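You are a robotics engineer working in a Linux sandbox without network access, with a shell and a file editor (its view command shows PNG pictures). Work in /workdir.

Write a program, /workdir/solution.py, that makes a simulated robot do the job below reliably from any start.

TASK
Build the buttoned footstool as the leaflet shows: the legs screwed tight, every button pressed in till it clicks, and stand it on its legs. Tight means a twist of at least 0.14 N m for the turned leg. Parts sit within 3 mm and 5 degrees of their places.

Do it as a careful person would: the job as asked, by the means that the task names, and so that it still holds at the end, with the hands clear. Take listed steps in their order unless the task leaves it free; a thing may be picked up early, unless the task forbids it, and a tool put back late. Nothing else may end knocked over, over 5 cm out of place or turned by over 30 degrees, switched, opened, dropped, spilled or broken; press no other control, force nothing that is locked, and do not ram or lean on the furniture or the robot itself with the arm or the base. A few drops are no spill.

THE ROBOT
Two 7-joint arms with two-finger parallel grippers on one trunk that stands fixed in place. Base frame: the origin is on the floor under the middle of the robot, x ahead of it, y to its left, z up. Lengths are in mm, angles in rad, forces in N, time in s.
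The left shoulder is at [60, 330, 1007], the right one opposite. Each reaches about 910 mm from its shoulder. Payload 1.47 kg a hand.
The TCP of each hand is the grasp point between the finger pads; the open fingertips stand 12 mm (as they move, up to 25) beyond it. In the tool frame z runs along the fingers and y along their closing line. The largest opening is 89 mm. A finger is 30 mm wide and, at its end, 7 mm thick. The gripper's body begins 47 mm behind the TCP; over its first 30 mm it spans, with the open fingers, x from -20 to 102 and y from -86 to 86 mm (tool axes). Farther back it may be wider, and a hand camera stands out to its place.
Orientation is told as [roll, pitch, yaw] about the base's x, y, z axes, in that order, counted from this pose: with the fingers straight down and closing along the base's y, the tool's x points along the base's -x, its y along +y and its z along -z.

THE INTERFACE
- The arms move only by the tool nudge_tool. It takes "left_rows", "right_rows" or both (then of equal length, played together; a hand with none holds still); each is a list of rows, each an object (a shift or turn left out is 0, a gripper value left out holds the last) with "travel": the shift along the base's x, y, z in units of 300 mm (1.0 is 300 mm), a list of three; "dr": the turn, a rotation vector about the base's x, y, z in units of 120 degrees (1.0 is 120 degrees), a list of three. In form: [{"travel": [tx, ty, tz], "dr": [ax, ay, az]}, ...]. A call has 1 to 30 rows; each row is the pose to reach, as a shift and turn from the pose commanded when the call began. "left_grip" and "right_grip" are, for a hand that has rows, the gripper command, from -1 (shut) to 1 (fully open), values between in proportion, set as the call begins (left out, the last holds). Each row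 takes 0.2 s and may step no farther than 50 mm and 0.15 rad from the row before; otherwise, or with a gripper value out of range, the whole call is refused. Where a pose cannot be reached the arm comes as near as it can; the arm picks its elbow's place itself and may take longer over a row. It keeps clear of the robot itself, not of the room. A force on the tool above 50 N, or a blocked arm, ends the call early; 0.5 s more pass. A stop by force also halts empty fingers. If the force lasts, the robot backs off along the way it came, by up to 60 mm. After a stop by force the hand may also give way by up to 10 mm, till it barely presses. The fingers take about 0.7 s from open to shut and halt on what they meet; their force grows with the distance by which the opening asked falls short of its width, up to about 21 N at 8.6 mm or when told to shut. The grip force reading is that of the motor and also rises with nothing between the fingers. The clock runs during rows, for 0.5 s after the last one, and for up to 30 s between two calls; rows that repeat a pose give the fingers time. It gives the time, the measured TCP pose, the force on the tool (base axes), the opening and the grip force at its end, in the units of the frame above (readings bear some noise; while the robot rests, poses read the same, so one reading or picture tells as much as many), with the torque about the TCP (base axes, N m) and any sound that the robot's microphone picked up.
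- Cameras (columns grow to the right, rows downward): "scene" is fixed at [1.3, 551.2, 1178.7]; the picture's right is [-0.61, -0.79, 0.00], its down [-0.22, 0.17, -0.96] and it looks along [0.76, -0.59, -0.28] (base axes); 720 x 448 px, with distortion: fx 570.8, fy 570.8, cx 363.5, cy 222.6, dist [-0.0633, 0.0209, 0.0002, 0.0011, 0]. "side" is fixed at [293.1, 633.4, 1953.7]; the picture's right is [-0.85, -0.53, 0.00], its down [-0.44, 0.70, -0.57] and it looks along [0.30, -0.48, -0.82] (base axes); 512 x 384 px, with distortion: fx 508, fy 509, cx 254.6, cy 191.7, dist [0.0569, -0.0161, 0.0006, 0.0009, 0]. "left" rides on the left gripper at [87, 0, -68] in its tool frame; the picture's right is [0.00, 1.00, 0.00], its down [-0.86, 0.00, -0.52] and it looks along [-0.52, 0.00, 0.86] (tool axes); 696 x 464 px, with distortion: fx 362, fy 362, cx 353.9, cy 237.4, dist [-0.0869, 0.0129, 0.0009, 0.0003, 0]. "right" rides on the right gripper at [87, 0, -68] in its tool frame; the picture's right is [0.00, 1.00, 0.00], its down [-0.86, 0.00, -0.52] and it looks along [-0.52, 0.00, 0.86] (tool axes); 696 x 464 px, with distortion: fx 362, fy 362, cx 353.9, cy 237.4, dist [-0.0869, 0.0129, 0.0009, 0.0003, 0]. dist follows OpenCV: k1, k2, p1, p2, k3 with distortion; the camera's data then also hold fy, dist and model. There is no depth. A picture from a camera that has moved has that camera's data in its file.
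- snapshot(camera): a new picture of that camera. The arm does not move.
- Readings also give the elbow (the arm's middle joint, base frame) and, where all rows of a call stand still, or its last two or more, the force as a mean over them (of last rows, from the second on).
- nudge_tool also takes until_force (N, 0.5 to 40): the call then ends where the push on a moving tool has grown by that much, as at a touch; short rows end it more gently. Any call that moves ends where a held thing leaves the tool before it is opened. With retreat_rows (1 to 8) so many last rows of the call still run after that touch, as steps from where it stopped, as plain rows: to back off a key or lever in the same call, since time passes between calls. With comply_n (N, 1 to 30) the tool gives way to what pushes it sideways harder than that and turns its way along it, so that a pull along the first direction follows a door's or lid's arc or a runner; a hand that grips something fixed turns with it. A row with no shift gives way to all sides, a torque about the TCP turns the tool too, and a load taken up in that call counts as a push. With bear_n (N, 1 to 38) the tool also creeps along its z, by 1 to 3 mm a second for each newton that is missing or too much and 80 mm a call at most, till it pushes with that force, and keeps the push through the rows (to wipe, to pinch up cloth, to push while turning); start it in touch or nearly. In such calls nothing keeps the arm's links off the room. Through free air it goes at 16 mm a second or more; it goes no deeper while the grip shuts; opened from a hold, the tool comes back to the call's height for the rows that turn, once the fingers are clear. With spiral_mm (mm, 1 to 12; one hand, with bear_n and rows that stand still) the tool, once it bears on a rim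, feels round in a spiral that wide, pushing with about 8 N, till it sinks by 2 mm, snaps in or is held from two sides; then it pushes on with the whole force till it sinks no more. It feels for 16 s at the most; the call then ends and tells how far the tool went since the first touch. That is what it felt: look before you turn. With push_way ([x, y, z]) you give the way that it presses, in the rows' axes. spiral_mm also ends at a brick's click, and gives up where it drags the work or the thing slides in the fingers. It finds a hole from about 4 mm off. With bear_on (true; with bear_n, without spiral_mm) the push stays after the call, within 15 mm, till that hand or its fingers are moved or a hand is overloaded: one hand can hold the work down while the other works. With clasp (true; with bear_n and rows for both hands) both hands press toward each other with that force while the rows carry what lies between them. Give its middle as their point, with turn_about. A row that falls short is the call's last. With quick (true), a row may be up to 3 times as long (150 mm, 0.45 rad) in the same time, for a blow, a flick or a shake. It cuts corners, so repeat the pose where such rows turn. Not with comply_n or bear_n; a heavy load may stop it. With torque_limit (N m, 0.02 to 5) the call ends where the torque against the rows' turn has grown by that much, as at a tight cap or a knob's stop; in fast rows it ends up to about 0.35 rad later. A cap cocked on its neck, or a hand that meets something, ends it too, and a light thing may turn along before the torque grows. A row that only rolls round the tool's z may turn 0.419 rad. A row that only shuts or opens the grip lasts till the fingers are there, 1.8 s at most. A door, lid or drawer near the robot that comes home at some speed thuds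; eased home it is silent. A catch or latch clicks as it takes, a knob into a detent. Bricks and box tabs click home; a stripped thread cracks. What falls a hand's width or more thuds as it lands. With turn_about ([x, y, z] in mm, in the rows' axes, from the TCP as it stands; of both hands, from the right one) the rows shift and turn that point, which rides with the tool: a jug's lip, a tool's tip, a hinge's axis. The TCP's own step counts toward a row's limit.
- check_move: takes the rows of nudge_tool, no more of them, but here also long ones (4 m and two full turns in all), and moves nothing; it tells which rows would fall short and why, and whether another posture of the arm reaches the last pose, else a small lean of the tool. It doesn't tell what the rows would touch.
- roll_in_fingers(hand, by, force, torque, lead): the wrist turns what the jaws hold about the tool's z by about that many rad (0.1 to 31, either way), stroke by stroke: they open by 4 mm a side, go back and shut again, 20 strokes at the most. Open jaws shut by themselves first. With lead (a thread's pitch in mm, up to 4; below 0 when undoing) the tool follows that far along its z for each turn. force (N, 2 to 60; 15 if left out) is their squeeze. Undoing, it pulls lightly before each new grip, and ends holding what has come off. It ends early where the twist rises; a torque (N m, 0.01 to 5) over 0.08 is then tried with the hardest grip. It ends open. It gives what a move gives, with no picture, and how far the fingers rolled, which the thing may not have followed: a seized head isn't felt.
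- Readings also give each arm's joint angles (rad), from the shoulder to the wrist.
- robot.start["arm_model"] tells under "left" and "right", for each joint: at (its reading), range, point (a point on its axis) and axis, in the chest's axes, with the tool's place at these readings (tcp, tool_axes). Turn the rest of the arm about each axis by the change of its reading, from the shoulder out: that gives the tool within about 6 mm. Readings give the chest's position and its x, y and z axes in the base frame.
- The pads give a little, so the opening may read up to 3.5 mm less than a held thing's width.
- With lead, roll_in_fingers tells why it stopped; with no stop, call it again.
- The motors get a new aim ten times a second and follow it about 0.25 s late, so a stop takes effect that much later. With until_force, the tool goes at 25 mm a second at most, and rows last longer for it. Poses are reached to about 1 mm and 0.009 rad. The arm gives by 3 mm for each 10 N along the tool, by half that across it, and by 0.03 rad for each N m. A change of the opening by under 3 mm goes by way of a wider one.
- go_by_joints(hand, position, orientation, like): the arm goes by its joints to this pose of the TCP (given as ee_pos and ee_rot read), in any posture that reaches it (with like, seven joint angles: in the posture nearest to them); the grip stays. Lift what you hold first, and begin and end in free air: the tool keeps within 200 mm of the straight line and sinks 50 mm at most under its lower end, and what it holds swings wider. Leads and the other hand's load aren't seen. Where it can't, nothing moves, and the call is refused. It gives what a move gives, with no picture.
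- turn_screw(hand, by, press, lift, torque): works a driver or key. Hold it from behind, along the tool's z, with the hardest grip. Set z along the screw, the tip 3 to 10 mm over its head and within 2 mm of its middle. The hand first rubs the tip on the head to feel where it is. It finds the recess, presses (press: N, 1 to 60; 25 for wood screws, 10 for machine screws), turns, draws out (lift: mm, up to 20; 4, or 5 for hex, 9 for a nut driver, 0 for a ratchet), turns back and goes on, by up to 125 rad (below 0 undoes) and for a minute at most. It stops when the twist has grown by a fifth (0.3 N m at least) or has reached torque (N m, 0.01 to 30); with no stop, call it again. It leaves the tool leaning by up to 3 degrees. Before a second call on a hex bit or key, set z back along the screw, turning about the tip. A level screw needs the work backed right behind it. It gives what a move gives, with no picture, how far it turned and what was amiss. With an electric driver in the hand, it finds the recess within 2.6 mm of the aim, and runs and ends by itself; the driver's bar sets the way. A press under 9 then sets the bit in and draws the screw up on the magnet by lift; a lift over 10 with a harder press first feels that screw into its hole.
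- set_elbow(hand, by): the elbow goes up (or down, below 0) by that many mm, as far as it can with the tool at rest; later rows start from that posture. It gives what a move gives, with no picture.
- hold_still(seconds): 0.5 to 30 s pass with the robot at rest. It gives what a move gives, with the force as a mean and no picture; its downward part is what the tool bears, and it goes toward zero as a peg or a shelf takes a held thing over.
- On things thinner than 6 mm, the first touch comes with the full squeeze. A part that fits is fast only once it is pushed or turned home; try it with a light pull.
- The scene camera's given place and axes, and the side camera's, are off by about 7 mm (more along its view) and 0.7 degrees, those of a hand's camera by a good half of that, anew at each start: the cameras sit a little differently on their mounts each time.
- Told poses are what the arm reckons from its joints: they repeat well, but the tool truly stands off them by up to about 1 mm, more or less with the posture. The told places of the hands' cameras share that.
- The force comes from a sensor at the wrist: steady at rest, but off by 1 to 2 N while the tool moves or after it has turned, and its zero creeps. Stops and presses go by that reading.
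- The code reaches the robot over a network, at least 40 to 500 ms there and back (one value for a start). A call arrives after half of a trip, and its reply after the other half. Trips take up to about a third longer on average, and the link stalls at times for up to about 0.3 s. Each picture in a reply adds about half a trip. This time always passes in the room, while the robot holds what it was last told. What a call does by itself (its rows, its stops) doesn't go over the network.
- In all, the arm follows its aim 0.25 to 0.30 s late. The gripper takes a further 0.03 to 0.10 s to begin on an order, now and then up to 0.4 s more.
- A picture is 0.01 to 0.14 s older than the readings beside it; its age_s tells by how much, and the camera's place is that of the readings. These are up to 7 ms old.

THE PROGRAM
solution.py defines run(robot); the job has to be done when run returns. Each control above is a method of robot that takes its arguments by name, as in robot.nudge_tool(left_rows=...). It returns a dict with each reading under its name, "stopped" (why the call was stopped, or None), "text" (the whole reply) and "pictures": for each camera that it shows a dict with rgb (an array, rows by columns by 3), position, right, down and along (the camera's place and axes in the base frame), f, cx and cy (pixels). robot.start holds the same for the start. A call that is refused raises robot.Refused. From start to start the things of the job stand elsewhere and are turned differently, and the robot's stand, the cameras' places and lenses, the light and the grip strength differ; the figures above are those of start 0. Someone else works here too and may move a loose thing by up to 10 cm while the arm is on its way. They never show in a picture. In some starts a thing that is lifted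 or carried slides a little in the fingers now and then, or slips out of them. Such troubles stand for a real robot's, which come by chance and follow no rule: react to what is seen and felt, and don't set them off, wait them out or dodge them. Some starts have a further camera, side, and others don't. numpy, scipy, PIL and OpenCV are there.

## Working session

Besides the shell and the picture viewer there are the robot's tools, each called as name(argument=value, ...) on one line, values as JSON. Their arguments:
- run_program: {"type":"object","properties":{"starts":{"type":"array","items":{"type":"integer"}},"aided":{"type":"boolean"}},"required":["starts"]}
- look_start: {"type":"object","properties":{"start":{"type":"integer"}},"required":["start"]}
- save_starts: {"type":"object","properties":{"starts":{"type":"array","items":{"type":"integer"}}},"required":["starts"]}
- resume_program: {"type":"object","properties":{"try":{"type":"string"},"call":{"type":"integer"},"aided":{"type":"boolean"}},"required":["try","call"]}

Start 0 reads:
t: 0.0
left_ee_pos: [371.3, 124.3, 1070.4]
left_ee_rot: [0.0, 0.0, 0.0]
left_force: [0.0, 0.0, 0.0]
left_wrist_torque: [0.0, 0.0, 0.0]
left_width: 88.8
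left_grip_force: 0.1
left_joint angles: [0.969, -0.38, -0.314, 2.1, -0.117, 1.405, -2.447]
left_elbow: [38.1, 390.9, 1298.2]
right_ee_pos: [411.6, -211.0, 1070.8]
right_ee_rot: [0.0, 0.0, 0.002]
right_force: [0.0, 0.0, 0.0]
right_wrist_torque: [0.0, 0.0, 0.0]
right_width: 88.8
right_grip_force: 0.1
right_joint angles: [0.501, -0.37, -0.143, 2.108, -0.052, 1.4, -2.766]
right_elbow: [13.0, -364.1, 1299.0]
chest position: [0.0, 0.0, 1006.9]
chest axes: [[1.0, 0.0, 0.0], [0.0, 1.0, 0.0], [0.0, 0.0, 1.0]]
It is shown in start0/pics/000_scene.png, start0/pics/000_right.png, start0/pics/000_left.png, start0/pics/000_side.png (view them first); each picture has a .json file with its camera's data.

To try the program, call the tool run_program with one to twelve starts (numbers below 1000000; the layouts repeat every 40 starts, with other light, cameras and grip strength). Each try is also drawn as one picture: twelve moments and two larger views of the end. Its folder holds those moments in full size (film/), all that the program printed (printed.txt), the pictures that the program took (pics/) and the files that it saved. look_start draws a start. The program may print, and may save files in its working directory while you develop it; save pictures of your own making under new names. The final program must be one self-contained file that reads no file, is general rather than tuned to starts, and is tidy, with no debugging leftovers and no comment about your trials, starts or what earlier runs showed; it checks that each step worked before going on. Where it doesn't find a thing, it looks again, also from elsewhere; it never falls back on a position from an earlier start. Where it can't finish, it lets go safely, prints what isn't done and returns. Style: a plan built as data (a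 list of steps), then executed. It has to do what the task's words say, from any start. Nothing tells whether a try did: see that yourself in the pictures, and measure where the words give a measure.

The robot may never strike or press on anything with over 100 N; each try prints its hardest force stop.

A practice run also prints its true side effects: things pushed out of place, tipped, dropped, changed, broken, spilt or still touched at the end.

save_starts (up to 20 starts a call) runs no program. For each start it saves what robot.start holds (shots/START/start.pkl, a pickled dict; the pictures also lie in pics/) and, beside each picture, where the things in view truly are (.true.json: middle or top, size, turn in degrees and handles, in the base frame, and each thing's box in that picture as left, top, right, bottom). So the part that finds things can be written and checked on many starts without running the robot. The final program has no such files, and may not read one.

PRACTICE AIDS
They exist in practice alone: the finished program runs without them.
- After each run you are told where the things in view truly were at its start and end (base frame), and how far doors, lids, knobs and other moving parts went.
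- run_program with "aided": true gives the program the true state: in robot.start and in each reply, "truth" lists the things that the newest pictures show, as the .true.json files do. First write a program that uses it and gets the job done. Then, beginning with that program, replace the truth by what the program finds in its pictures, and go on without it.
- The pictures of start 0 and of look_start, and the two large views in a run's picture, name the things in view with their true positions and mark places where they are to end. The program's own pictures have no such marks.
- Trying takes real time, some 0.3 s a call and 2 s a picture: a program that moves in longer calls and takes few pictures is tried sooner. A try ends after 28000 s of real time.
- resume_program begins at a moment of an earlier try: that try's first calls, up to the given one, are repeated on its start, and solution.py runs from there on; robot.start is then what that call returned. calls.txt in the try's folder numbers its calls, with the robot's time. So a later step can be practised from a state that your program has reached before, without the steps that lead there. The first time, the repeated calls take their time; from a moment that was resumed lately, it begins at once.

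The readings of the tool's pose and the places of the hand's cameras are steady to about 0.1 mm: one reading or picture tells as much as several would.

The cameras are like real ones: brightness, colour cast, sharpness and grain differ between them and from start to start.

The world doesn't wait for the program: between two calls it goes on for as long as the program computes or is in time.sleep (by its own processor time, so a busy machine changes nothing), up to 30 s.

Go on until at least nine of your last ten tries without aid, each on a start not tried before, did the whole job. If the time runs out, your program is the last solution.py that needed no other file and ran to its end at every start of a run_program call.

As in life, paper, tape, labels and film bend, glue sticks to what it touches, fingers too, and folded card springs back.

```bash
cd /workdir; ls -laR . | head -50; cat start0/pics/*.json; nproc; free -g
```

```text
.:
total 16
drwxr-xr-x  4 agent agent 4096 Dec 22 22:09 .
drwxr-xr-x 22 root  root  4096 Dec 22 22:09 ..
drwxr-xr-x  2 agent agent 4096 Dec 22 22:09 pics
drwxr-xr-x  3 agent agent 4096 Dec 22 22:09 start0

./pics:
total 8
drwxr-xr-x 2 agent agent 4096 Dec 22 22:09 .
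drwxr-xr-x 4 agent agent 4096 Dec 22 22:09 ..

./start0:
total 12
drwxr-xr-x 3 agent agent 4096 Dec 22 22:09 .
drwxr-xr-x 4 agent agent 4096 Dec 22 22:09 ..
drwxr-xr-x 2 agent agent 4096 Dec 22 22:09 pics

./start0/pics:
total 1564
drwxr-xr-x 2 agent agent   4096 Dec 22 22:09 .
drwxr-xr-x 3 agent agent   4096 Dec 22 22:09 ..
-rw-r--r-- 1 agent agent    272 Jan  1  1970 000_left.json
-rw-r--r-- 1 agent agent 460989 Jan  1  1970 000_left.png
-rw-r--r-- 1 agent agent    272 Jan  1  1970 000_right.json
-rw-r--r-- 1 agent agent 398685 Jan  1  1970 000_right.png
-rw-r--r-- 1 agent agent    272 Jan  1  1970 000_scene.json
-rw-r--r-- 1 agent agent 438241 Jan  1  1970 000_scene.png
-rw-r--r-- 1 agent agent    274 Jan  1  1970 000_side.json
-rw-r--r-- 1 agent agent 270363 Jan  1  1970 000_side.png
{"position": [284.8, 123.4, 1138.7], "right": [-0.0006, 1.0, -0.0003], "down": [0.8558, 0.0006, 0.5173], "along": [0.5173, 0.0001, -0.8558], "f": 362.0, "cx": 353.9, "cy": 237.4, "fy": 362.0, "dist": [-0.0869, 0.0129, 0.0009, 0.0003, 0], "model": "radial", "age_s": 0.048}{"position": [325.0, -211.7, 1138.6], "right": [-0.0022, 1.0, 0.0008], "down": [0.8552, 0.0015, 0.5182], "along": [0.5182, 0.0018, -0.8552], "f": 362.0, "cx": 353.9, "cy": 237.4, "fy": 362.0, "dist": [-0.0869, 0.0129, 0.0009, 0.0003, 0], "model": "radial", "age_s": 0.051}{"position": [1.3, 551.2, 1178.7], "right": [-0.6115, -0.7912, 0.0], "down": [-0.221, 0.1708, -0.9602], "along": [0.7597, -0.5872, -0.2794], "f": 570.8, "cx": 363.5, "cy": 222.6, "fy": 570.8, "dist": [-0.0633, 0.0209, 0.0002, 0.0011, 0], "model": "radial", "age_s": 0.077}{"position": [293.1, 633.4, 1953.7], "right": [-0.8456, -0.5338, 0.0], "down": [-0.4393, 0.6959, -0.5681], "along": [0.3033, -0.4804, -0.823], "f": 508.0, "cx": 254.6, "cy": 191.7, "fy":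 509.0, "dist": [0.0569, -0.0161, 0.0006, 0.0009, 0], "model": "radial", "age_s": 0.084}2
               total        used        free      shared  buff/cache   available
Mem:               3           0           3           0           0           3
Swap:              0           0           0
```

View /workdir/start0/pics/000_scene.png

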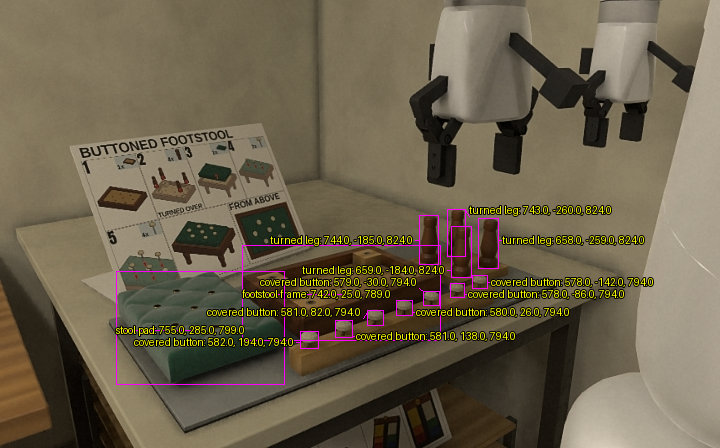

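View /workdir/start0/pics/000_right.png

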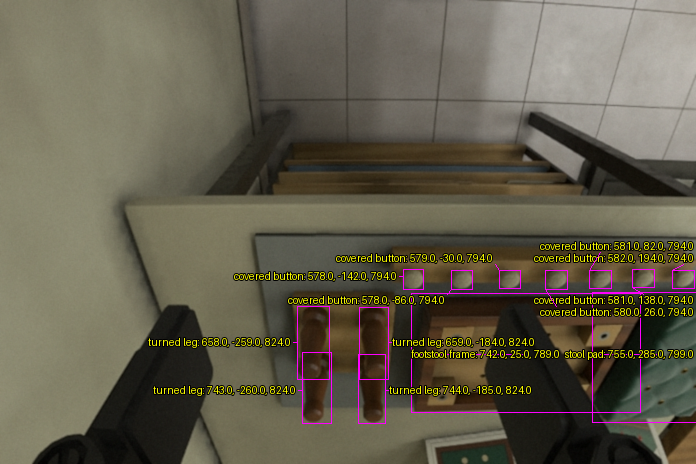

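View /workdir/start0/pics/000_left.png

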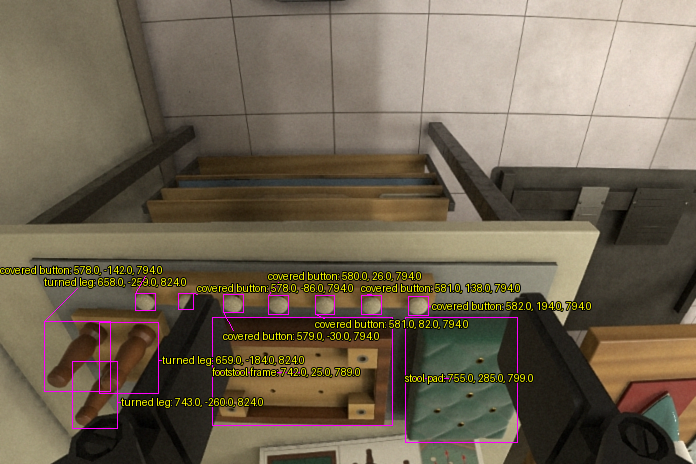

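View /workdir/start0/pics/000_side.png

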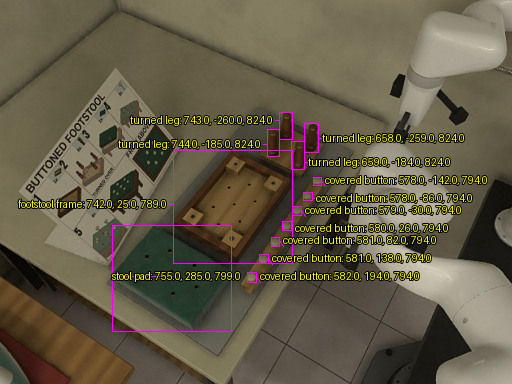

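save_starts(starts=[0,1,2,3,4,5,6,7,8,9,10,11,12,13,14,15,16,17,18,19])

```text
shots/0: start.pkl, pics/000_scene.true.json, pics/000_right.true.json, pics/000_left.true.json, pics/000_side.true.json
shots/1: start.pkl, pics/000_scene.true.json, pics/000_right.true.json, pics/000_left.true.json, pics/000_side.true.json
shots/2: start.pkl, pics/000_scene.true.json, pics/000_right.true.json, pics/000_left.true.json, pics/000_side.true.json
shots/3: start.pkl, pics/000_scene.true.json, pics/000_right.true.json, pics/000_left.true.json, pics/000_side.true.json
shots/4: start.pkl, pics/000_scene.true.json, pics/000_right.true.json, pics/000_left.true.json, pics/000_side.true.json
shots/5: start.pkl, pics/000_scene.true.json, pics/000_right.true.json, pics/000_left.true.json, pics/000_side.true.json
shots/6: start.pkl, pics/000_scene.true.json, pics/000_right.true.json, pics/000_left.true.json, pics/000_side.true.json
shots/7: start.pkl, pics/000_scene.true.json, pics/000_right.true.json, pics/000_left.true.json, pics/000_side.true.json
shots/8: start.pkl, pics/000_scene.true.json, pics/000_right.true.json, pics/000_left.true.json, pics/000_side.true.json
shots/9: start.pkl, pics/000_scene.true.json, pics/000_right.true.json, pics/000_left.true.json, pics/000_side.true.json
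shots/10: start.pkl, pics/000_scene.true.json, pics/000_right.true.json, pics/000_left.true.json, pics/000_side.true.json
shots/11: start.pkl, pics/000_scene.true.json, pics/000_right.true.json, pics/000_left.true.json, pics/000_side.true.json
shots/12: start.pkl, pics/000_scene.true.json, pics/000_right.true.json, pics/000_left.true.json, pics/000_side.true.json
shots/13: start.pkl, pics/000_scene.true.json, pics/000_right.true.json, pics/000_left.true.json, pics/000_side.true.json
shots/14: start.pkl, pics/000_scene.true.json, pics/000_right.true.json, pics/000_left.true.json, pics/000_side.true.json
shots/15: start.pkl, pics/000_scene.true.json, pics/000_right.true.json, pics/000_left.true.json, pics/000_side.true.json
shots/16: start.pkl, pics/000_scene.true.json, pics/000_right.true.json, pics/000_left.true.json, pics/000_side.true.json
shots/17: start.pkl, pics/000_scene.true.json, pics/000_right.true.json, pics/000_left.true.json, pics/000_side.true.json
shots/18: start.pkl, pics/000_scene.true.json, pics/000_right.true.json, pics/000_left.true.json, pics/000_side.true.json
shots/19: start.pkl, pics/000_scene.true.json, pics/000_right.true.json, pics/000_left.true.json, pics/000_side.true.json
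```

look_start(start=1)

```text
t: 0.0
left_ee_pos: [374.5, 113.4, 1101.0]
left_ee_rot: [0.0, 0.0, -0.002]
left_force: [0.0, 0.0, 0.0]
left_wrist_torque: [0.0, 0.0, 0.0]
left_width: 88.8
left_grip_force: 0.0
left_joint angles: [0.908, -0.333, -0.248, 1.981, -0.08, 1.484, -2.463]
left_elbow: [41.0, 375.1, 1300.9]
right_ee_pos: [366.1, -141.0, 1122.7]
right_ee_rot: [-0.002, -0.002, 0.0]
right_force: [0.0, 0.0, 0.0]
right_wrist_torque: [0.0, 0.0, 0.0]
right_width: 88.8
right_grip_force: 0.1
right_joint angles: [0.503, -0.38, 0.04, 1.97, 0.012, 1.552, -2.602]
right_elbow: [6.2, -357.1, 1298.0]
chest position: [-0.0, -0.2, 1007.1]
chest axes: [[1.0, -0.0004, 0.0], [0.0004, 1.0, 0.0], [0.0, 0.0, 1.0]]
pictures: runs/002_start1/pics/000_scene.png, runs/002_start1/pics/000_right.png, runs/002_start1/pics/000_left.png, runs/002_start1/pics/000_side.png
```

```bash
cd /workdir; ls shots/0/pics; cat shots/0/pics/000_side.true.json; echo; python3 -c "
import pickle
d=pickle.load(open('shots/0/start.pkl','rb'))
for k,v in d.items():
    if k=='pictures':
        for c,p in v.items(): print(c,{a:(b if a!='rgb' else b.shape) for a,b in p.items()})
    else: print(k,v)
"; python3 -c "
import cv2,scipy,numpy,sys; print(cv2.__version__,scipy.__version__,numpy.__version__,sys.version)"; pip list 2>/dev/null
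```

```text
000_left.json
000_left.png
000_left.true.json
000_right.json
000_right.png
000_right.true.json
000_scene.json
000_scene.png
000_scene.true.json
000_side.json
000_side.png
000_side.true.json
{"time_s": 0.0, "things": [{"name": "footstool frame", "centre": [742.0, 25.0, 789.0], "size": [280.0, 200.0, 40.0], "yaw": -91.0, "tilt": 180, "foot_top_z": [769.0, 809.0], "box": [173, 150, 292, 263]}, {"name": "stool pad", "centre": [755.0, 285.0, 799.0], "size": [242.0, 162.0, 36.0], "yaw": -1.0, "tilt": 0, "foot_top_z": [781.0, 817.0], "box": [112, 225, 231, 331]}, {"name": "turned leg", "centre": [658.0, -259.0, 824.0], "size": [36.0, 36.0, 105.0], "yaw": -91.0, "tilt": 180, "foot_top_z": [772.0, 877.0], "box": [304, 123, 318, 152]}, {"name": "turned leg", "centre": [659.0, -184.0, 824.0], "size": [36.0, 36.0, 105.0], "yaw": -91.0, "tilt": 180, "foot_top_z": [772.0, 877.0], "box": [291, 141, 304, 169]}, {"name": "turned leg", "centre": [743.0, -260.0, 824.0], "size": [36.0, 36.0, 105.0], "yaw": -91.0, "tilt": 180, "foot_top_z": [772.0, 877.0], "box": [279, 112, 292, 139]}, {"name": "turned leg", "centre": [744.0, -185.0, 824.0], "size": [36.0, 36.0, 105.0], "yaw": -91.0, "tilt": 180, "foot_top_z": [772.0, 877.0], "box": [267, 129, 279, 156]}, {"name": "covered button", "centre": [582.0, 194.0, 794.0], "size": [23.0, 23.0, 50.0], "yaw": -91.0, "tilt": 2, "foot_top_z": [768.0, 819.0], "box": [247, 272, 256, 282]}, {"name": "covered button", "centre": [581.0, 138.0, 794.0], "size": [23.0, 23.0, 50.0], "yaw": -91.0, "tilt": 2, "foot_top_z": [768.0, 819.0], "box": [259, 254, 268, 263]}, {"name": "covered button", "centre": [581.0, 82.0, 794.0], "size": [23.0, 23.0, 50.0], "yaw": -91.0, "tilt": 2, "foot_top_z": [768.0, 819.0], "box": [271, 237, 279, 246]}, {"name": "covered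 button", "centre": [580.0, 26.0, 794.0], "size": [23.0, 23.0, 50.0], "yaw": -91.0, "tilt": 2, "foot_top_z": [768.0, 819.0], "box": [282, 221, 291, 230]}, {"name": "covered button", "centre": [579.0, -30.0, 794.0], "size": [23.0, 23.0, 50.0], "yaw": -91.0, "tilt": 2, "foot_top_z": [768.0, 819.0], "box": [292, 206, 301, 215]}, {"name": "covered button", "centre": [578.0, -86.0, 794.0], "size": [23.0, 23.0, 50.0], "yaw": -91.0, "tilt": 2, "foot_top_z": [769.0, 819.0], "box": [303, 192, 312, 200]}, {"name": "covered button", "centre": [578.0, -142.0, 794.0], "size": [23.0, 23.0, 50.0], "yaw": -91.0, "tilt": 2, "foot_top_z": [768.0, 819.0], "box": [313, 177, 321, 185]}]}
stopped None
text t: 0.0
left_ee_pos: [371.3, 124.3, 1070.4]
left_ee_rot: [0.0, 0.0, 0.0]
left_force: [0.0, 0.0, 0.0]
left_wrist_torque: [0.0, 0.0, 0.0]
left_width: 88.8
left_grip_force: 0.1
left_joint angles: [0.969, -0.38, -0.314, 2.1, -0.117, 1.405, -2.447]
left_elbow: [38.1, 390.9, 1298.2]
right_ee_pos: [411.6, -211.0, 1070.8]
right_ee_rot: [0.0, 0.0, 0.002]
right_force: [0.0, 0.0, 0.0]
right_wrist_torque: [0.0, 0.0, 0.0]
right_width: 88.8
right_grip_force: 0.1
right_joint angles: [0.501, -0.37, -0.143, 2.108, -0.052, 1.4, -2.766]
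right_elbow: [13.0, -364.1, 1299.0]
chest position: [0.0, 0.0, 1006.9]
chest axes: [[1.0, 0.0, 0.0], [0.0, 1.0, 0.0], [0.0, 0.0, 1.0]]
t 0.0
left_ee_pos [371.3, 124.3, 1070.4]
left_ee_rot [0.0, 0.0, 0.0]
left_force [0.0, 0.0, 0.0]
left_wrist_torque [0.0, 0.0, 0.0]
left_width 88.8
left_grip_force 0.1
left_joint angles [0.969, -0.38, -0.314, 2.1, -0.117, 1.405, -2.447]
left_elbow [38.1, 390.9, 1298.2]
right_ee_pos [411.6, -211.0, 1070.8]
right_ee_rot [0.0, 0.0, 0.002]
right_force [0.0, 0.0, 0.0]
right_wrist_torque [0.0, 0.0, 0.0]
right_width 88.8
right_grip_force 0.1
right_joint angles [0.501, -0.37, -0.143, 2.108, -0.052, 1.4, -2.766]
right_elbow [13.0, -364.1, 1299.0]
chest position [0.0, 0.0, 1006.9]
chest axes [[1.0, 0.0, 0.0], [0.0, 1.0, 0.0], [0.0, 0.0, 1.0]]
scene {'position': array([   1.3,  551.2, 1178.7]), 'right': array([-0.6115, -0.7912,  0.    ]), 'down': array([-0.221 ,  0.1708, -0.9602]), 'along': array([ 0.7597, -0.5872, -0.2794]), 'f': 570.8, 'cx': 363.5, 'cy': 222.6, 'fy': 570.8, 'dist': array([-0.0633,  0.0209,  0.0002,  0.0011,  0.    ]), 'model': 'radial', 'age_s': 0.077, 'rgb': (448, 720, 3)}
right {'position': array([ 325. , -211.7, 1138.6]), 'right': array([-2.2e-03,  1.0e+00,  8.0e-04]), 'down': array([0.8552, 0.0015, 0.5182]), 'along': array([ 0.5182,  0.0018, -0.8552]), 'f': 362.0, 'cx': 353.9, 'cy': 237.4, 'fy': 362.0, 'dist': array([-0.0869,  0.0129,  0.0009,  0.0003,  0.    ]), 'model': 'radial', 'age_s': 0.051, 'rgb': (464, 696, 3)}
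left {'position': array([ 284.8,  123.4, 1138.7]), 'right': array([-6.e-04,  1.e+00, -3.e-04]), 'down': array([8.558e-01, 6.000e-04, 5.173e-01]), 'along': array([ 5.173e-01,  1.000e-04, -8.558e-01]), 'f': 362.0, 'cx': 353.9, 'cy': 237.4, 'fy': 362.0, 'dist': array([-0.0869,  0.0129,  0.0009,  0.0003,  0.    ]), 'model': 'radial', 'age_s': 0.048, 'rgb': (464, 696, 3)}
side {'position': array([ 293.1,  633.4, 1953.7]), 'right': array([-0.8456, -0.5338,  0.    ]), 'down': array([-0.4393,  0.6959, -0.5681]), 'along': array([ 0.3033, -0.4804, -0.823 ]), 'f': 508.0, 'cx': 254.6, 'cy': 191.7, 'fy': 509.0, 'dist': array([ 0.0569, -0.0161,  0.0006,  0.0009,  0.    ]), 'model': 'radial', 'age_s': 0.084, 'rgb': (384, 512, 3)}
arm_model {'left': {'at': [0.96848, -0.37996, -0.31381, 2.10015, -0.11624, 1.40551, -2.4466], 'range': [[-3.05433, 3.05433], [-2.02458, 2.05949], [-3.05433, 3.05433], [-0.05236, 3.15905], [-3.05433, 3.05433], [-1.65806, 3.10669], [-3.05433, 3.05433]], 'point': [[60.0, 330.0, 0.0], [60.0, 330.0, 0.0], [-1.6, 419.5, 272.1], [38.1, 390.5, 290.6], [313.0, 173.0, 310.2], [313.0, 173.0, 310.2], [371.4, 124.3, 213.2]], 'axis': [[0.0, 0.0, -1.0], [0.824, 0.5666, 0.0], [0.2101, -0.3056, -0.9287], [0.6214, 0.7751, -0.1145], [-0.7576, 0.6317, 0.1645], [0.6404, 0.7681, -0.0001], [0.0001, 0.0001, 1.0]], 'slides': [False, False, False, False, False, False, False], 'tcp': [371.4, 124.3, 63.4], 'tool_axes': [[-1.0, -0.0001, 0.0001], [-0.0001, 1.0, -0.0001], [-0.0001, -0.0001, -1.0]]}, 'right': {'at': [0.50056, -0.37036, -0.14259, 2.10749, -0.05184, 1.4001, -2.76722], 'range': [[-3.05433, 3.05433], [-2.02458, 2.05949], [-3.05433, 3.05433], [-0.05236, 3.15905], [-3.05433, 3.05433], [-1.65806, 3.10669], [-3.05433, 3.05433]], 'point': [[60.0, -330.0, 0.0], [60.0, -330.0, 0.0], [-33.0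, -380.9, 273.1], [13.0, -364.2, 291.9], [340.6, -239.1, 310.4], [340.6, -239.1, 310.4], [411.4, -211.1, 213.5]], 'axis': [[0.0, 0.0, 1.0], [-0.48, 0.8773, 0.0], [-0.3175, -0.1737, 0.9322], [-0.3588, 0.932, 0.0515], [0.9167, 0.3622, -0.1688], [-0.3675, 0.93, 0.0004], [0.0008, 0.0007, -1.0]], 'slides': [False, False, False, False, False, False, False], 'tcp': [411.5, -211.0, 63.7], 'tool_axes': [[-1.0, -0.0018, -0.0008], [-0.0018, 1.0, 0.0007], [0.0008, 0.0007, -1.0]]}}
4.12.0 1.16.1 2.3.5 3.13.15 (main, Aug  5 2026, 12:25:43) [GCC 15.3.0]
```

```bash
cd /workdir; mkdir -p my; python3 -c "
import cv2,numpy as np
for cam in ['scene','side','left']:
  ims=[cv2.imread(f'shots/{i}/pics/000_{cam}.png') for i in range(12)]
  print([i.shape for i in ims])
  ims=[cv2.resize(i,(ims[0].shape[1],ims[0].shape[0])) for i in ims]
  cv2.imwrite(f'my/m_{cam}.png',np.vstack([np.hstack(ims[r*3:r*3+3]) for r in range(4)]))
"
```

```text
[(448, 720, 3), (448, 720, 3), (448, 720, 3), (448, 720, 3), (448, 720, 3), (448, 720, 3), (448, 720, 3), (448, 720, 3), (448, 720, 3), (448, 720, 3), (448, 720, 3), (448, 720, 3)]
[(384, 512, 3), (384, 512, 3), (384, 512, 3), (384, 512, 3), (384, 512, 3), (384, 512, 3), (384, 512, 3), (384, 512, 3), (384, 512, 3), (384, 512, 3), (384, 512, 3), (384, 512, 3)]
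[(464, 696, 3), (464, 696, 3), (464, 696, 3), (464, 696, 3), (464, 696, 3), (464, 696, 3), (464, 696, 3), (464, 696, 3), (464, 696, 3), (464, 696, 3), (464, 696, 3), (464, 696, 3)]
```

View /workdir/my/m_scene.png

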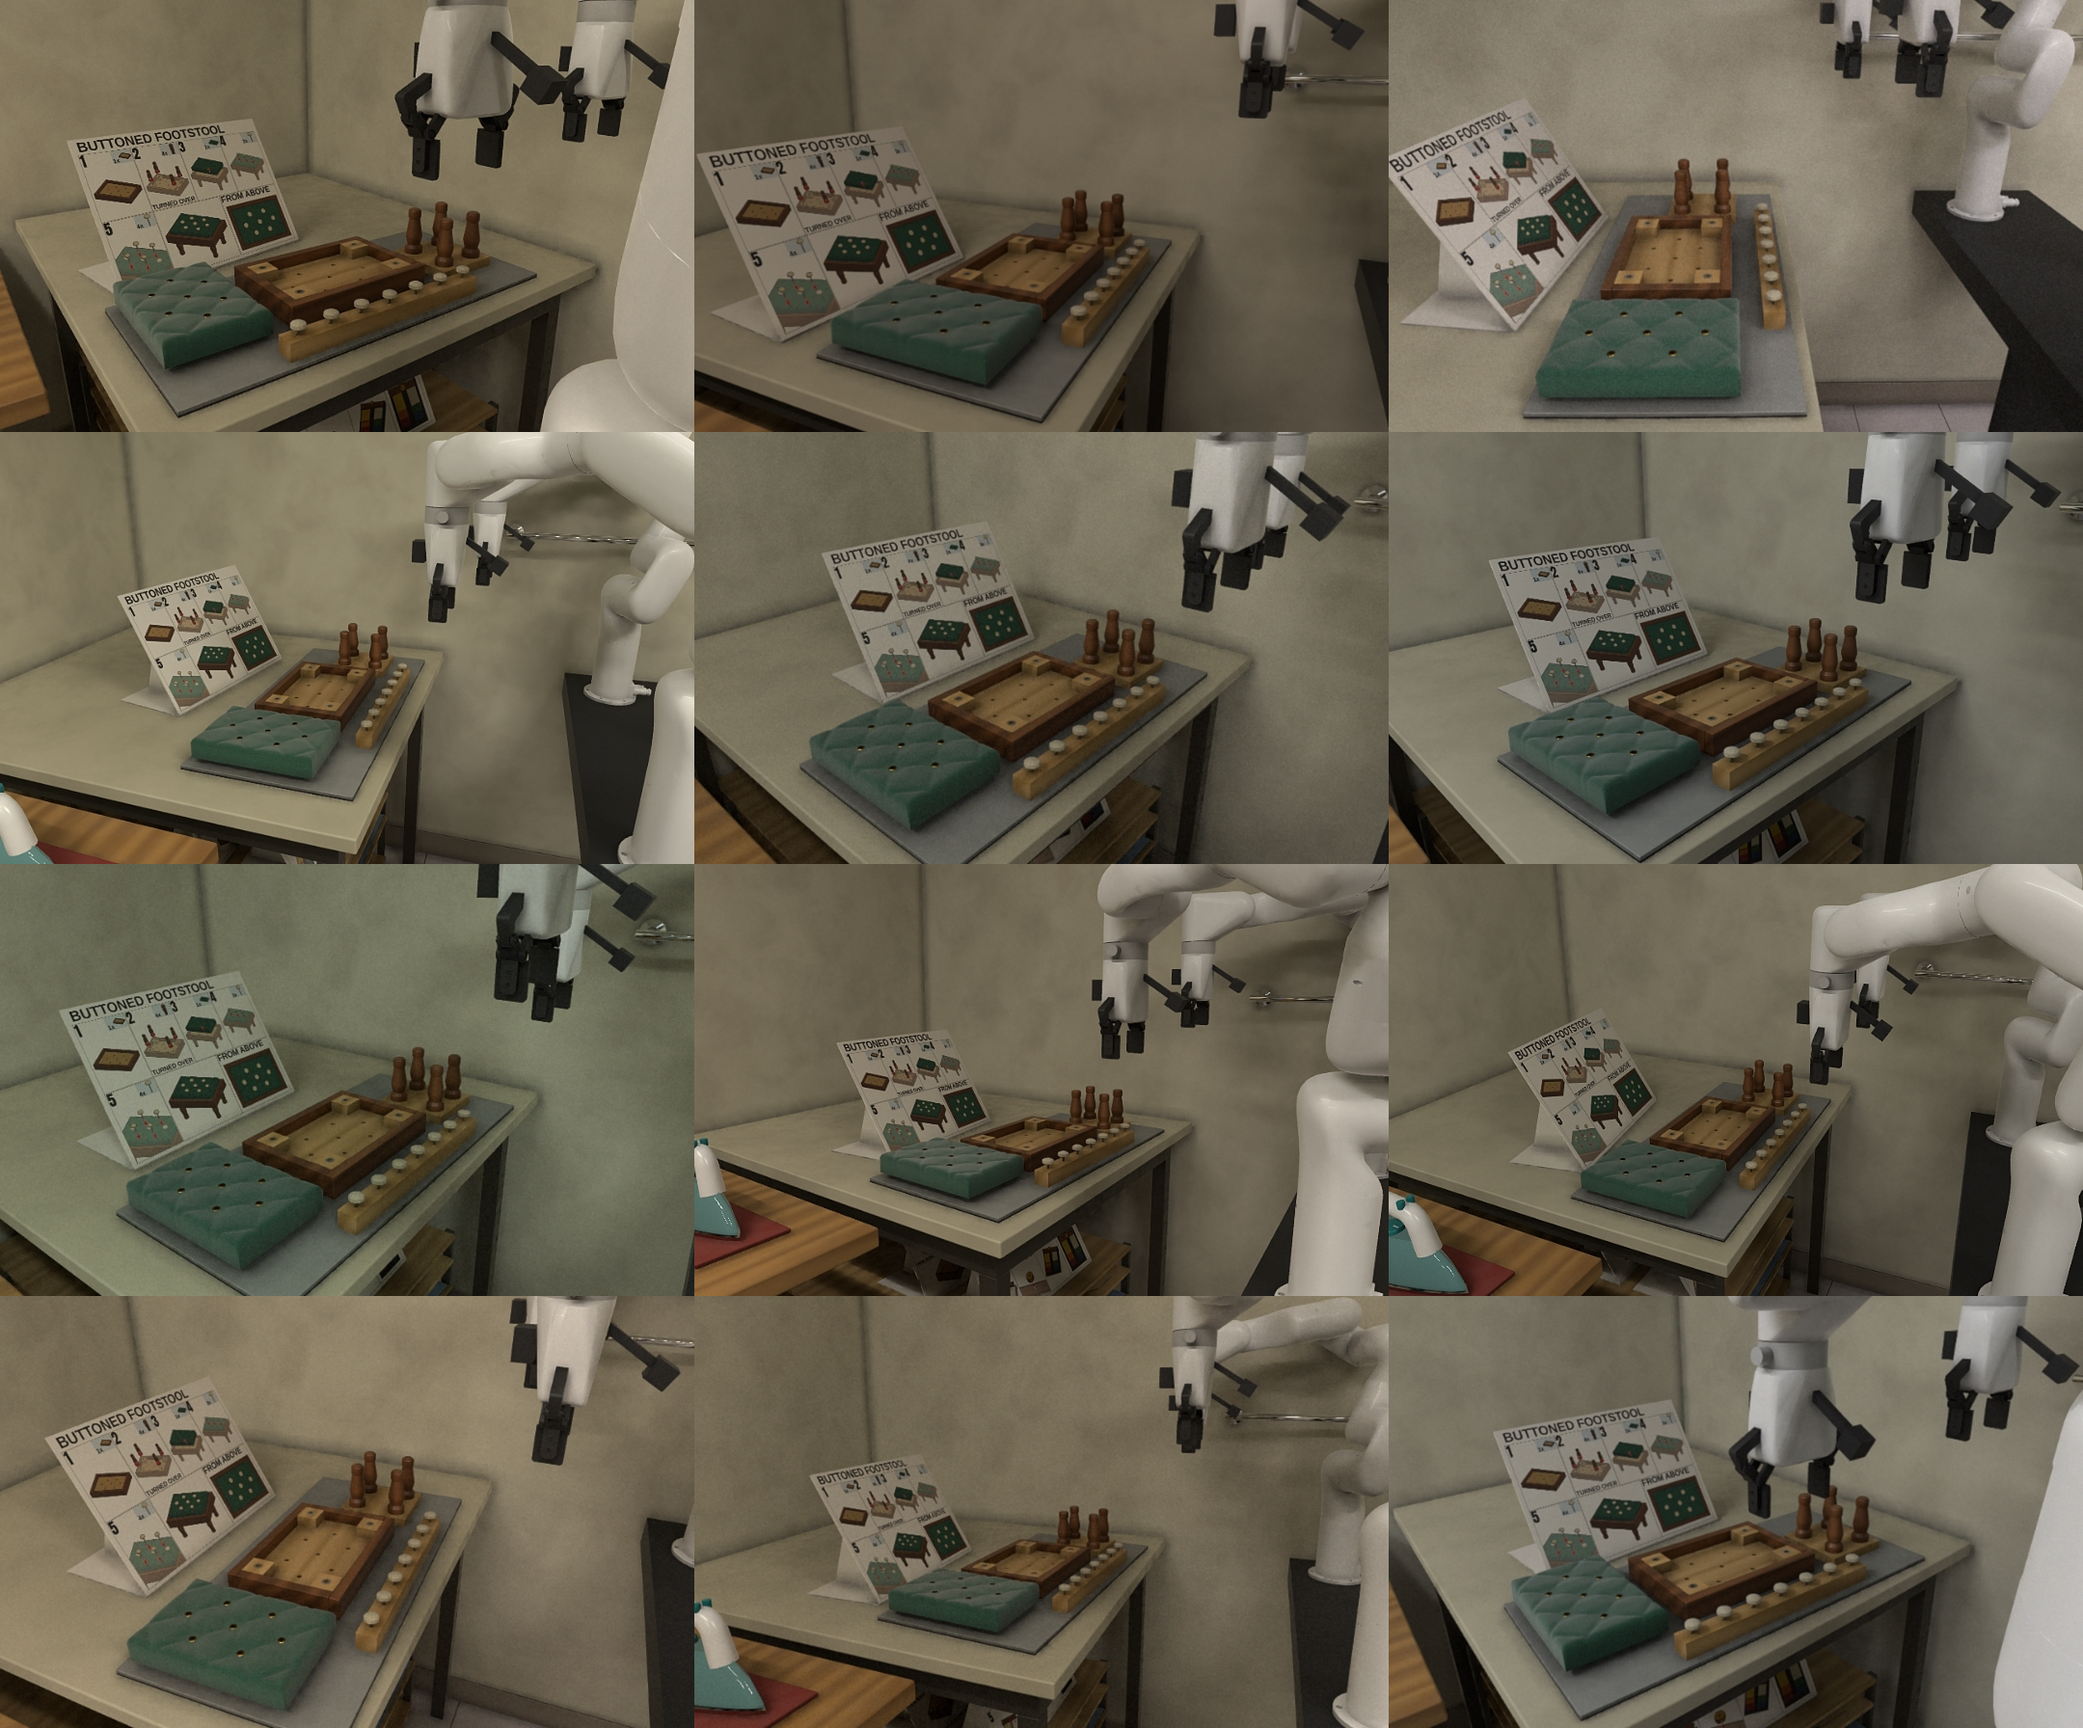

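View /workdir/my/m_side.png

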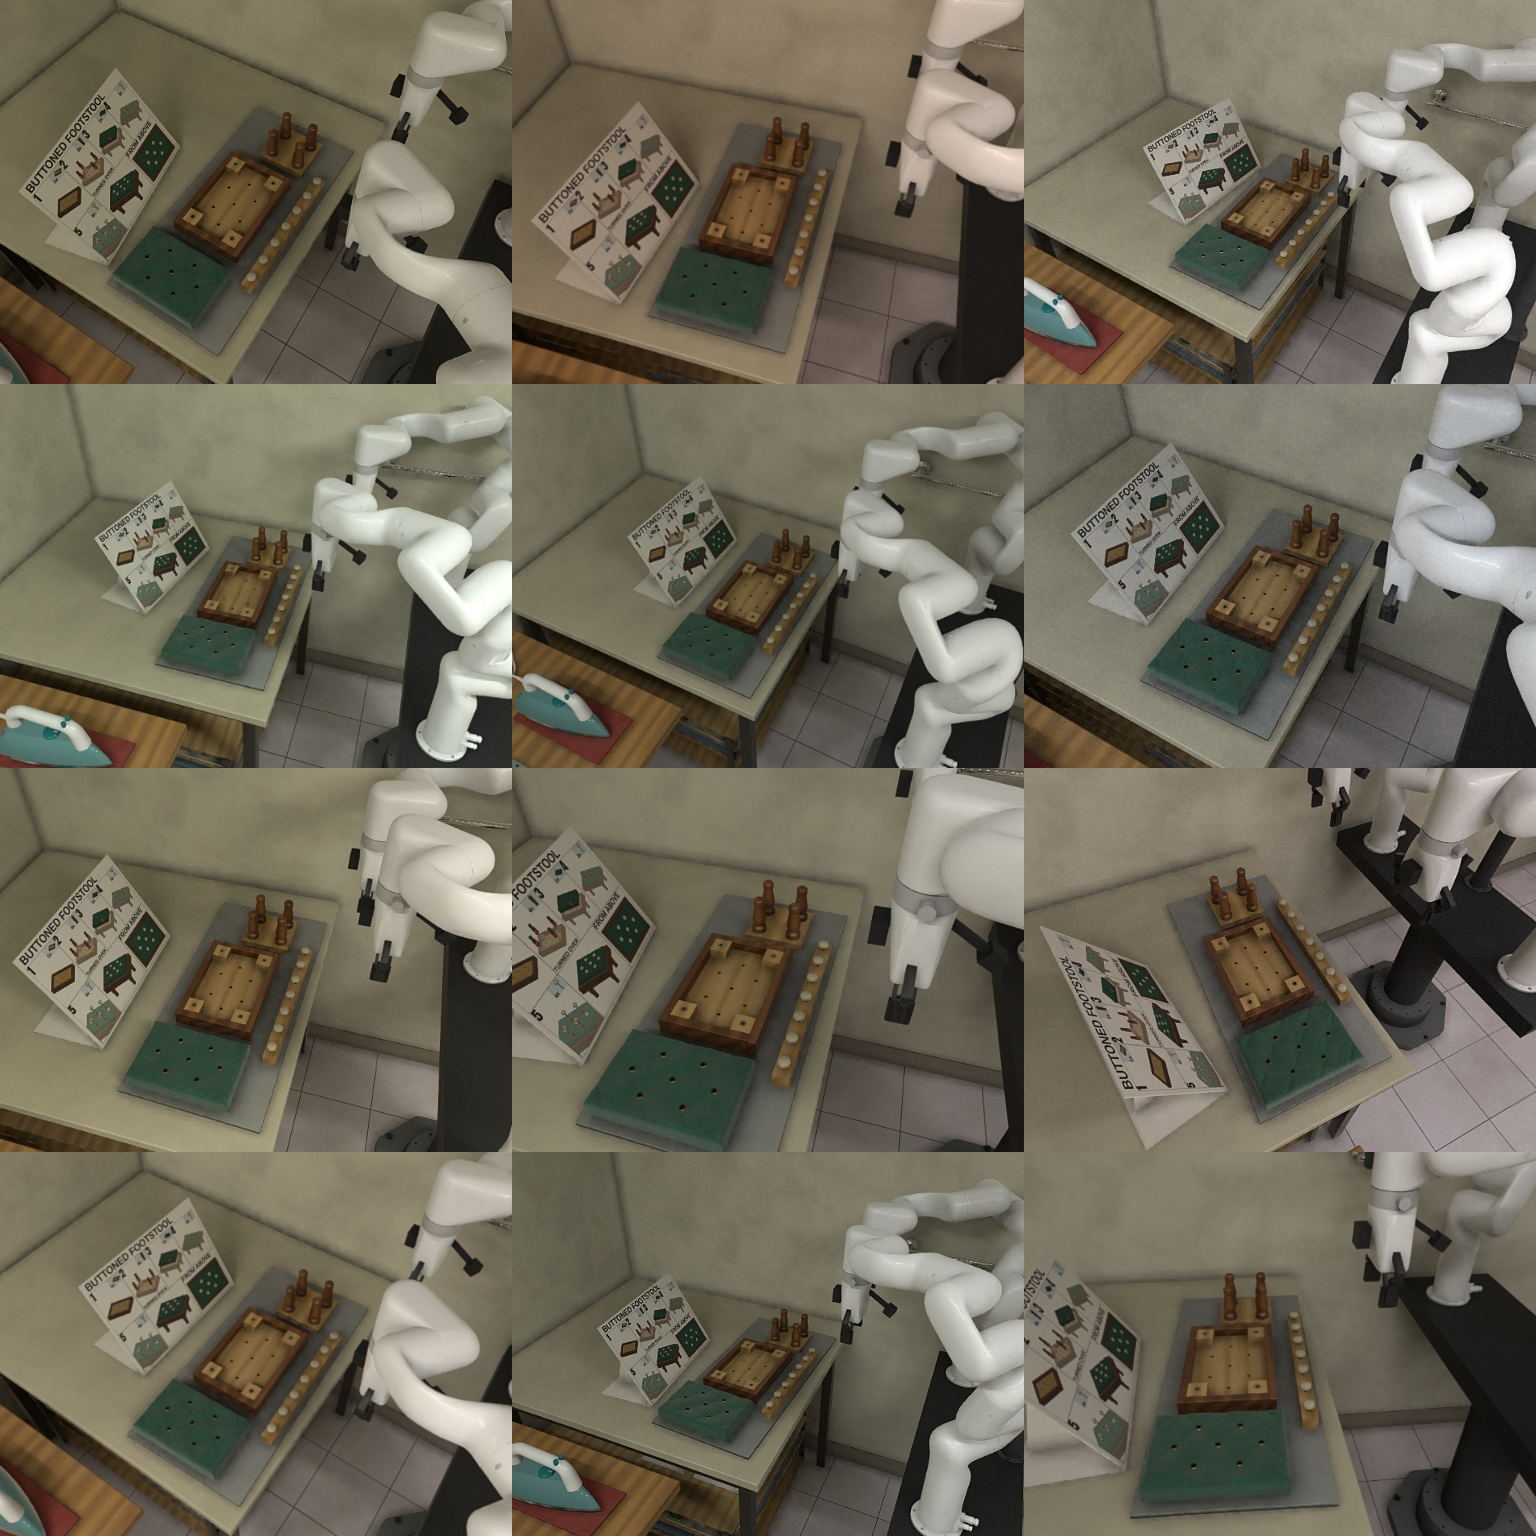

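```bash
cd /workdir; python3 -c "
import json,pickle,glob
for i in range(20):
    T={}
    for f in glob.glob(f'shots/{i}/pics/*.true.json'):
        for t in json.load(open(f))['things']:
            T[(t['name'],tuple(t['centre']))]=t
    d=pickle.load(open(f'shots/{i}/start.pkl','rb'))
    s=f'{i} '
    for n in ['footstool frame','stool pad']:
        for k,t in T.items():
            if k[0]==n: s+=f\"{n[-5:]} {t['centre']} {t['size']} y{t['yaw']} \"
    L=[t['centre'] for k,t in T.items() if k[0]=='turned leg']; B=sorted([t['centre'] for k,t in T.items() if k[0]=='covered button'],key=lambda c:c[1])
    print(s,len(L),sorted(L)[0],len(B),B[0],B[-1],set(k[0] for k in T)-{'footstool frame','stool pad','turned leg','covered button'},d['chest position'], d['pictures']['left']['f'])
"
```

```text
0 frame [742.0, 25.0, 789.0] [280.0, 200.0, 40.0] y-91.0 l pad [755.0, 285.0, 799.0] [242.0, 162.0, 36.0] y-1.0  4 [658.0, -259.0, 824.0] 7 [578.0, -142.0, 794.0] [582.0, 194.0, 794.0] set() [0.0, 0.0, 1006.9] 362.0
1 frame [742.0, 8.0, 789.0] [280.0, 200.0, 40.0] y-90.0 l pad [751.0, 268.0, 799.0] [242.0, 162.0, 36.0] y0.0  4 [662.0, -202.0, 824.0] 7 [581.0, -161.0, 794.0] [580.0, 175.0, 794.0] set() [-0.0, -0.2, 1007.1] 362.0
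2 frame [723.0, -15.0, 789.0] [280.0, 200.0, 40.0] y-89.0 l pad [729.0, 245.0, 799.0] [242.0, 162.0, 36.0] y1.0  4 [647.0, -227.0, 824.0] 7 [564.0, -187.0, 794.0] [559.0, 149.0, 794.0] set() [-0.0, -0.0, 1007.0] 362.0
3 frame [737.0, -19.0, 789.0] [280.0, 200.0, 40.0] y-90.0 l pad [746.0, 242.0, 799.0] [242.0, 162.0, 36.0] y0.0  4 [659.0, -304.0, 824.0] 7 [577.0, -188.0, 794.0] [575.0, 148.0, 794.0] {'grey job board'} [0.0, -0.0, 1006.9] 362.0
4 frame [735.0, 29.0, 789.0] [280.0, 200.0, 40.0] y-90.0 l pad [746.0, 289.0, 799.0] [242.0, 162.0, 36.0] y0.0  4 [654.0, -256.0, 824.0] 7 [573.0, -139.0, 794.0] [574.0, 197.0, 794.0] {'grey job board'} [-0.0, 0.1, 1007.1] 362.0
5 frame [738.0, -13.0, 789.0] [280.0, 200.0, 40.0] y-87.0 l pad [736.0, 247.0, 799.0] [242.0, 162.0, 36.0] y3.0  4 [667.0, -226.0, 824.0] 7 [584.0, -189.0, 794.0] [569.0, 147.0, 794.0] {'grey job board'} [0.1, 0.0, 1007.0] 362.0
6 frame [726.0, -16.0, 789.0] [280.0, 200.0, 40.0] y-92.0 l pad [743.0, 243.0, 799.0] [242.0, 162.0, 36.0] y-2.0  4 [638.0, -299.0, 824.0] 7 [560.0, -181.0, 794.0] [569.0, 155.0, 794.0] {'grey job board'} [-0.2, -0.0, 1006.8] 362.0
7 frame [736.0, 17.0, 789.0] [280.0, 200.0, 40.0] y-91.0 l pad [753.0, 276.0, 799.0] [242.0, 162.0, 36.0] y-1.0  4 [649.0, -266.0, 824.0] 7 [570.0, -148.0, 794.0] [579.0, 188.0, 794.0] {'grey job board'} [-0.2, -0.1, 1006.9] 362.0
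8 frame [728.0, 22.0, 789.0] [280.0, 200.0, 40.0] y-90.0 l pad [739.0, 282.0, 799.0] [242.0, 162.0, 36.0] y0.0  4 [647.0, -262.0, 824.0] 7 [566.0, -146.0, 794.0] [567.0, 190.0, 794.0] {'grey job board'} [-0.0, 0.0, 1006.9] 362.0
9 frame [730.0, 24.0, 789.0] [280.0, 200.0, 40.0] y-88.0 l pad [731.0, 284.0, 799.0] [242.0, 162.0, 36.0] y2.0  4 [658.0, -189.0, 824.0] 7 [575.0, -151.0, 794.0] [563.0, 185.0, 794.0] set() [0.1, 0.0, 1007.0] 362.0
10 frame [743.0, -7.0, 789.0] [280.0, 200.0, 40.0] y-93.0 l pad [767.0, 252.0, 799.0] [242.0, 162.0, 36.0] y-3.0  4 [648.0, -287.0, 824.0] 7 [572.0, -167.0, 794.0] [591.0, 169.0, 794.0] set() [0.2, -0.2, 1006.9] 362.0
11 frame [731.0, 10.0, 789.0] [280.0, 200.0, 40.0] y-92.0 l pad [751.0, 270.0, 799.0] [242.0, 162.0, 36.0] y-2.0  4 [640.0, -272.0, 824.0] 7 [563.0, -152.0, 794.0] [576.0, 183.0, 794.0] {'grey job board'} [-0.1, -0.1, 1007.0] 362.0
12 frame [730.0, 35.0, 789.0] [280.0, 200.0, 40.0] y-91.0 l pad [746.0, 295.0, 799.0] [242.0, 162.0, 36.0] y-1.0  4 [643.0, -247.0, 824.0] 7 [564.0, -129.0, 794.0] [572.0, 207.0, 794.0] {'grey job board'} [-0.2, -0.1, 1006.9] 362.0
13 frame [744.0, 12.0, 789.0] [280.0, 200.0, 40.0] y-91.0 l pad [759.0, 271.0, 799.0] [242.0, 162.0, 36.0] y-1.0  4 [659.0, -272.0, 824.0] 7 [579.0, -154.0, 794.0] [585.0, 182.0, 794.0] {'grey job board'} [0.2, -0.1, 1007.1] 362.0
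14 frame [735.0, -1.0, 789.0] [280.0, 200.0, 40.0] y-90.0 l pad [745.0, 259.0, 799.0] [242.0, 162.0, 36.0] y0.0  4 [654.0, -285.0, 824.0] 7 [573.0, -169.0, 794.0] [573.0, 167.0, 794.0] set() [-0.1, -0.1, 1006.8] 362.0
15 frame [746.0, -34.0, 789.0] [280.0, 200.0, 40.0] y-93.0 l pad [770.0, 225.0, 799.0] [242.0, 162.0, 36.0] y-3.0  4 [651.0, -314.0, 824.0] 7 [576.0, -194.0, 794.0] [594.0, 142.0, 794.0] {'grey job board'} [0.0, -0.0, 1007.1] 362.0
16 frame [750.0, 9.0, 789.0] [280.0, 200.0, 40.0] y-91.0 l pad [765.0, 268.0, 799.0] [242.0, 162.0, 36.0] y-1.0  4 [665.0, -275.0, 824.0] 7 [585.0, -157.0, 794.0] [591.0, 179.0, 794.0] {'grey job board'} [-0.1, 0.0, 1006.9] 362.0
17 frame [736.0, -23.0, 789.0] [280.0, 200.0, 40.0] y-93.0 l pad [758.0, 236.0, 799.0] [242.0, 162.0, 36.0] y-3.0  4 [644.0, -304.0, 824.0] 7 [567.0, -184.0, 794.0] [582.0, 151.0, 794.0] {'grey job board'} [-0.3, -0.1, 1007.1] 362.0
18 frame [752.0, -14.0, 789.0] [280.0, 200.0, 40.0] y-90.0 l pad [763.0, 246.0, 799.0] [242.0, 162.0, 36.0] y0.0  4 [670.0, -299.0, 824.0] 7 [589.0, -182.0, 794.0] [591.0, 154.0, 794.0] {'grey job board'} [-0.1, 0.1, 1007.1] 362.0
19 frame [729.0, -6.0, 789.0] [280.0, 200.0, 40.0] y-88.0 l pad [730.0, 255.0, 799.0] [242.0, 162.0, 36.0] y2.0  4 [657.0, -218.0, 824.0] 7 [574.0, -180.0, 794.0] [562.0, 156.0, 794.0] {'grey job board'} [-0.0, -0.1, 1006.9] 362.0
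```

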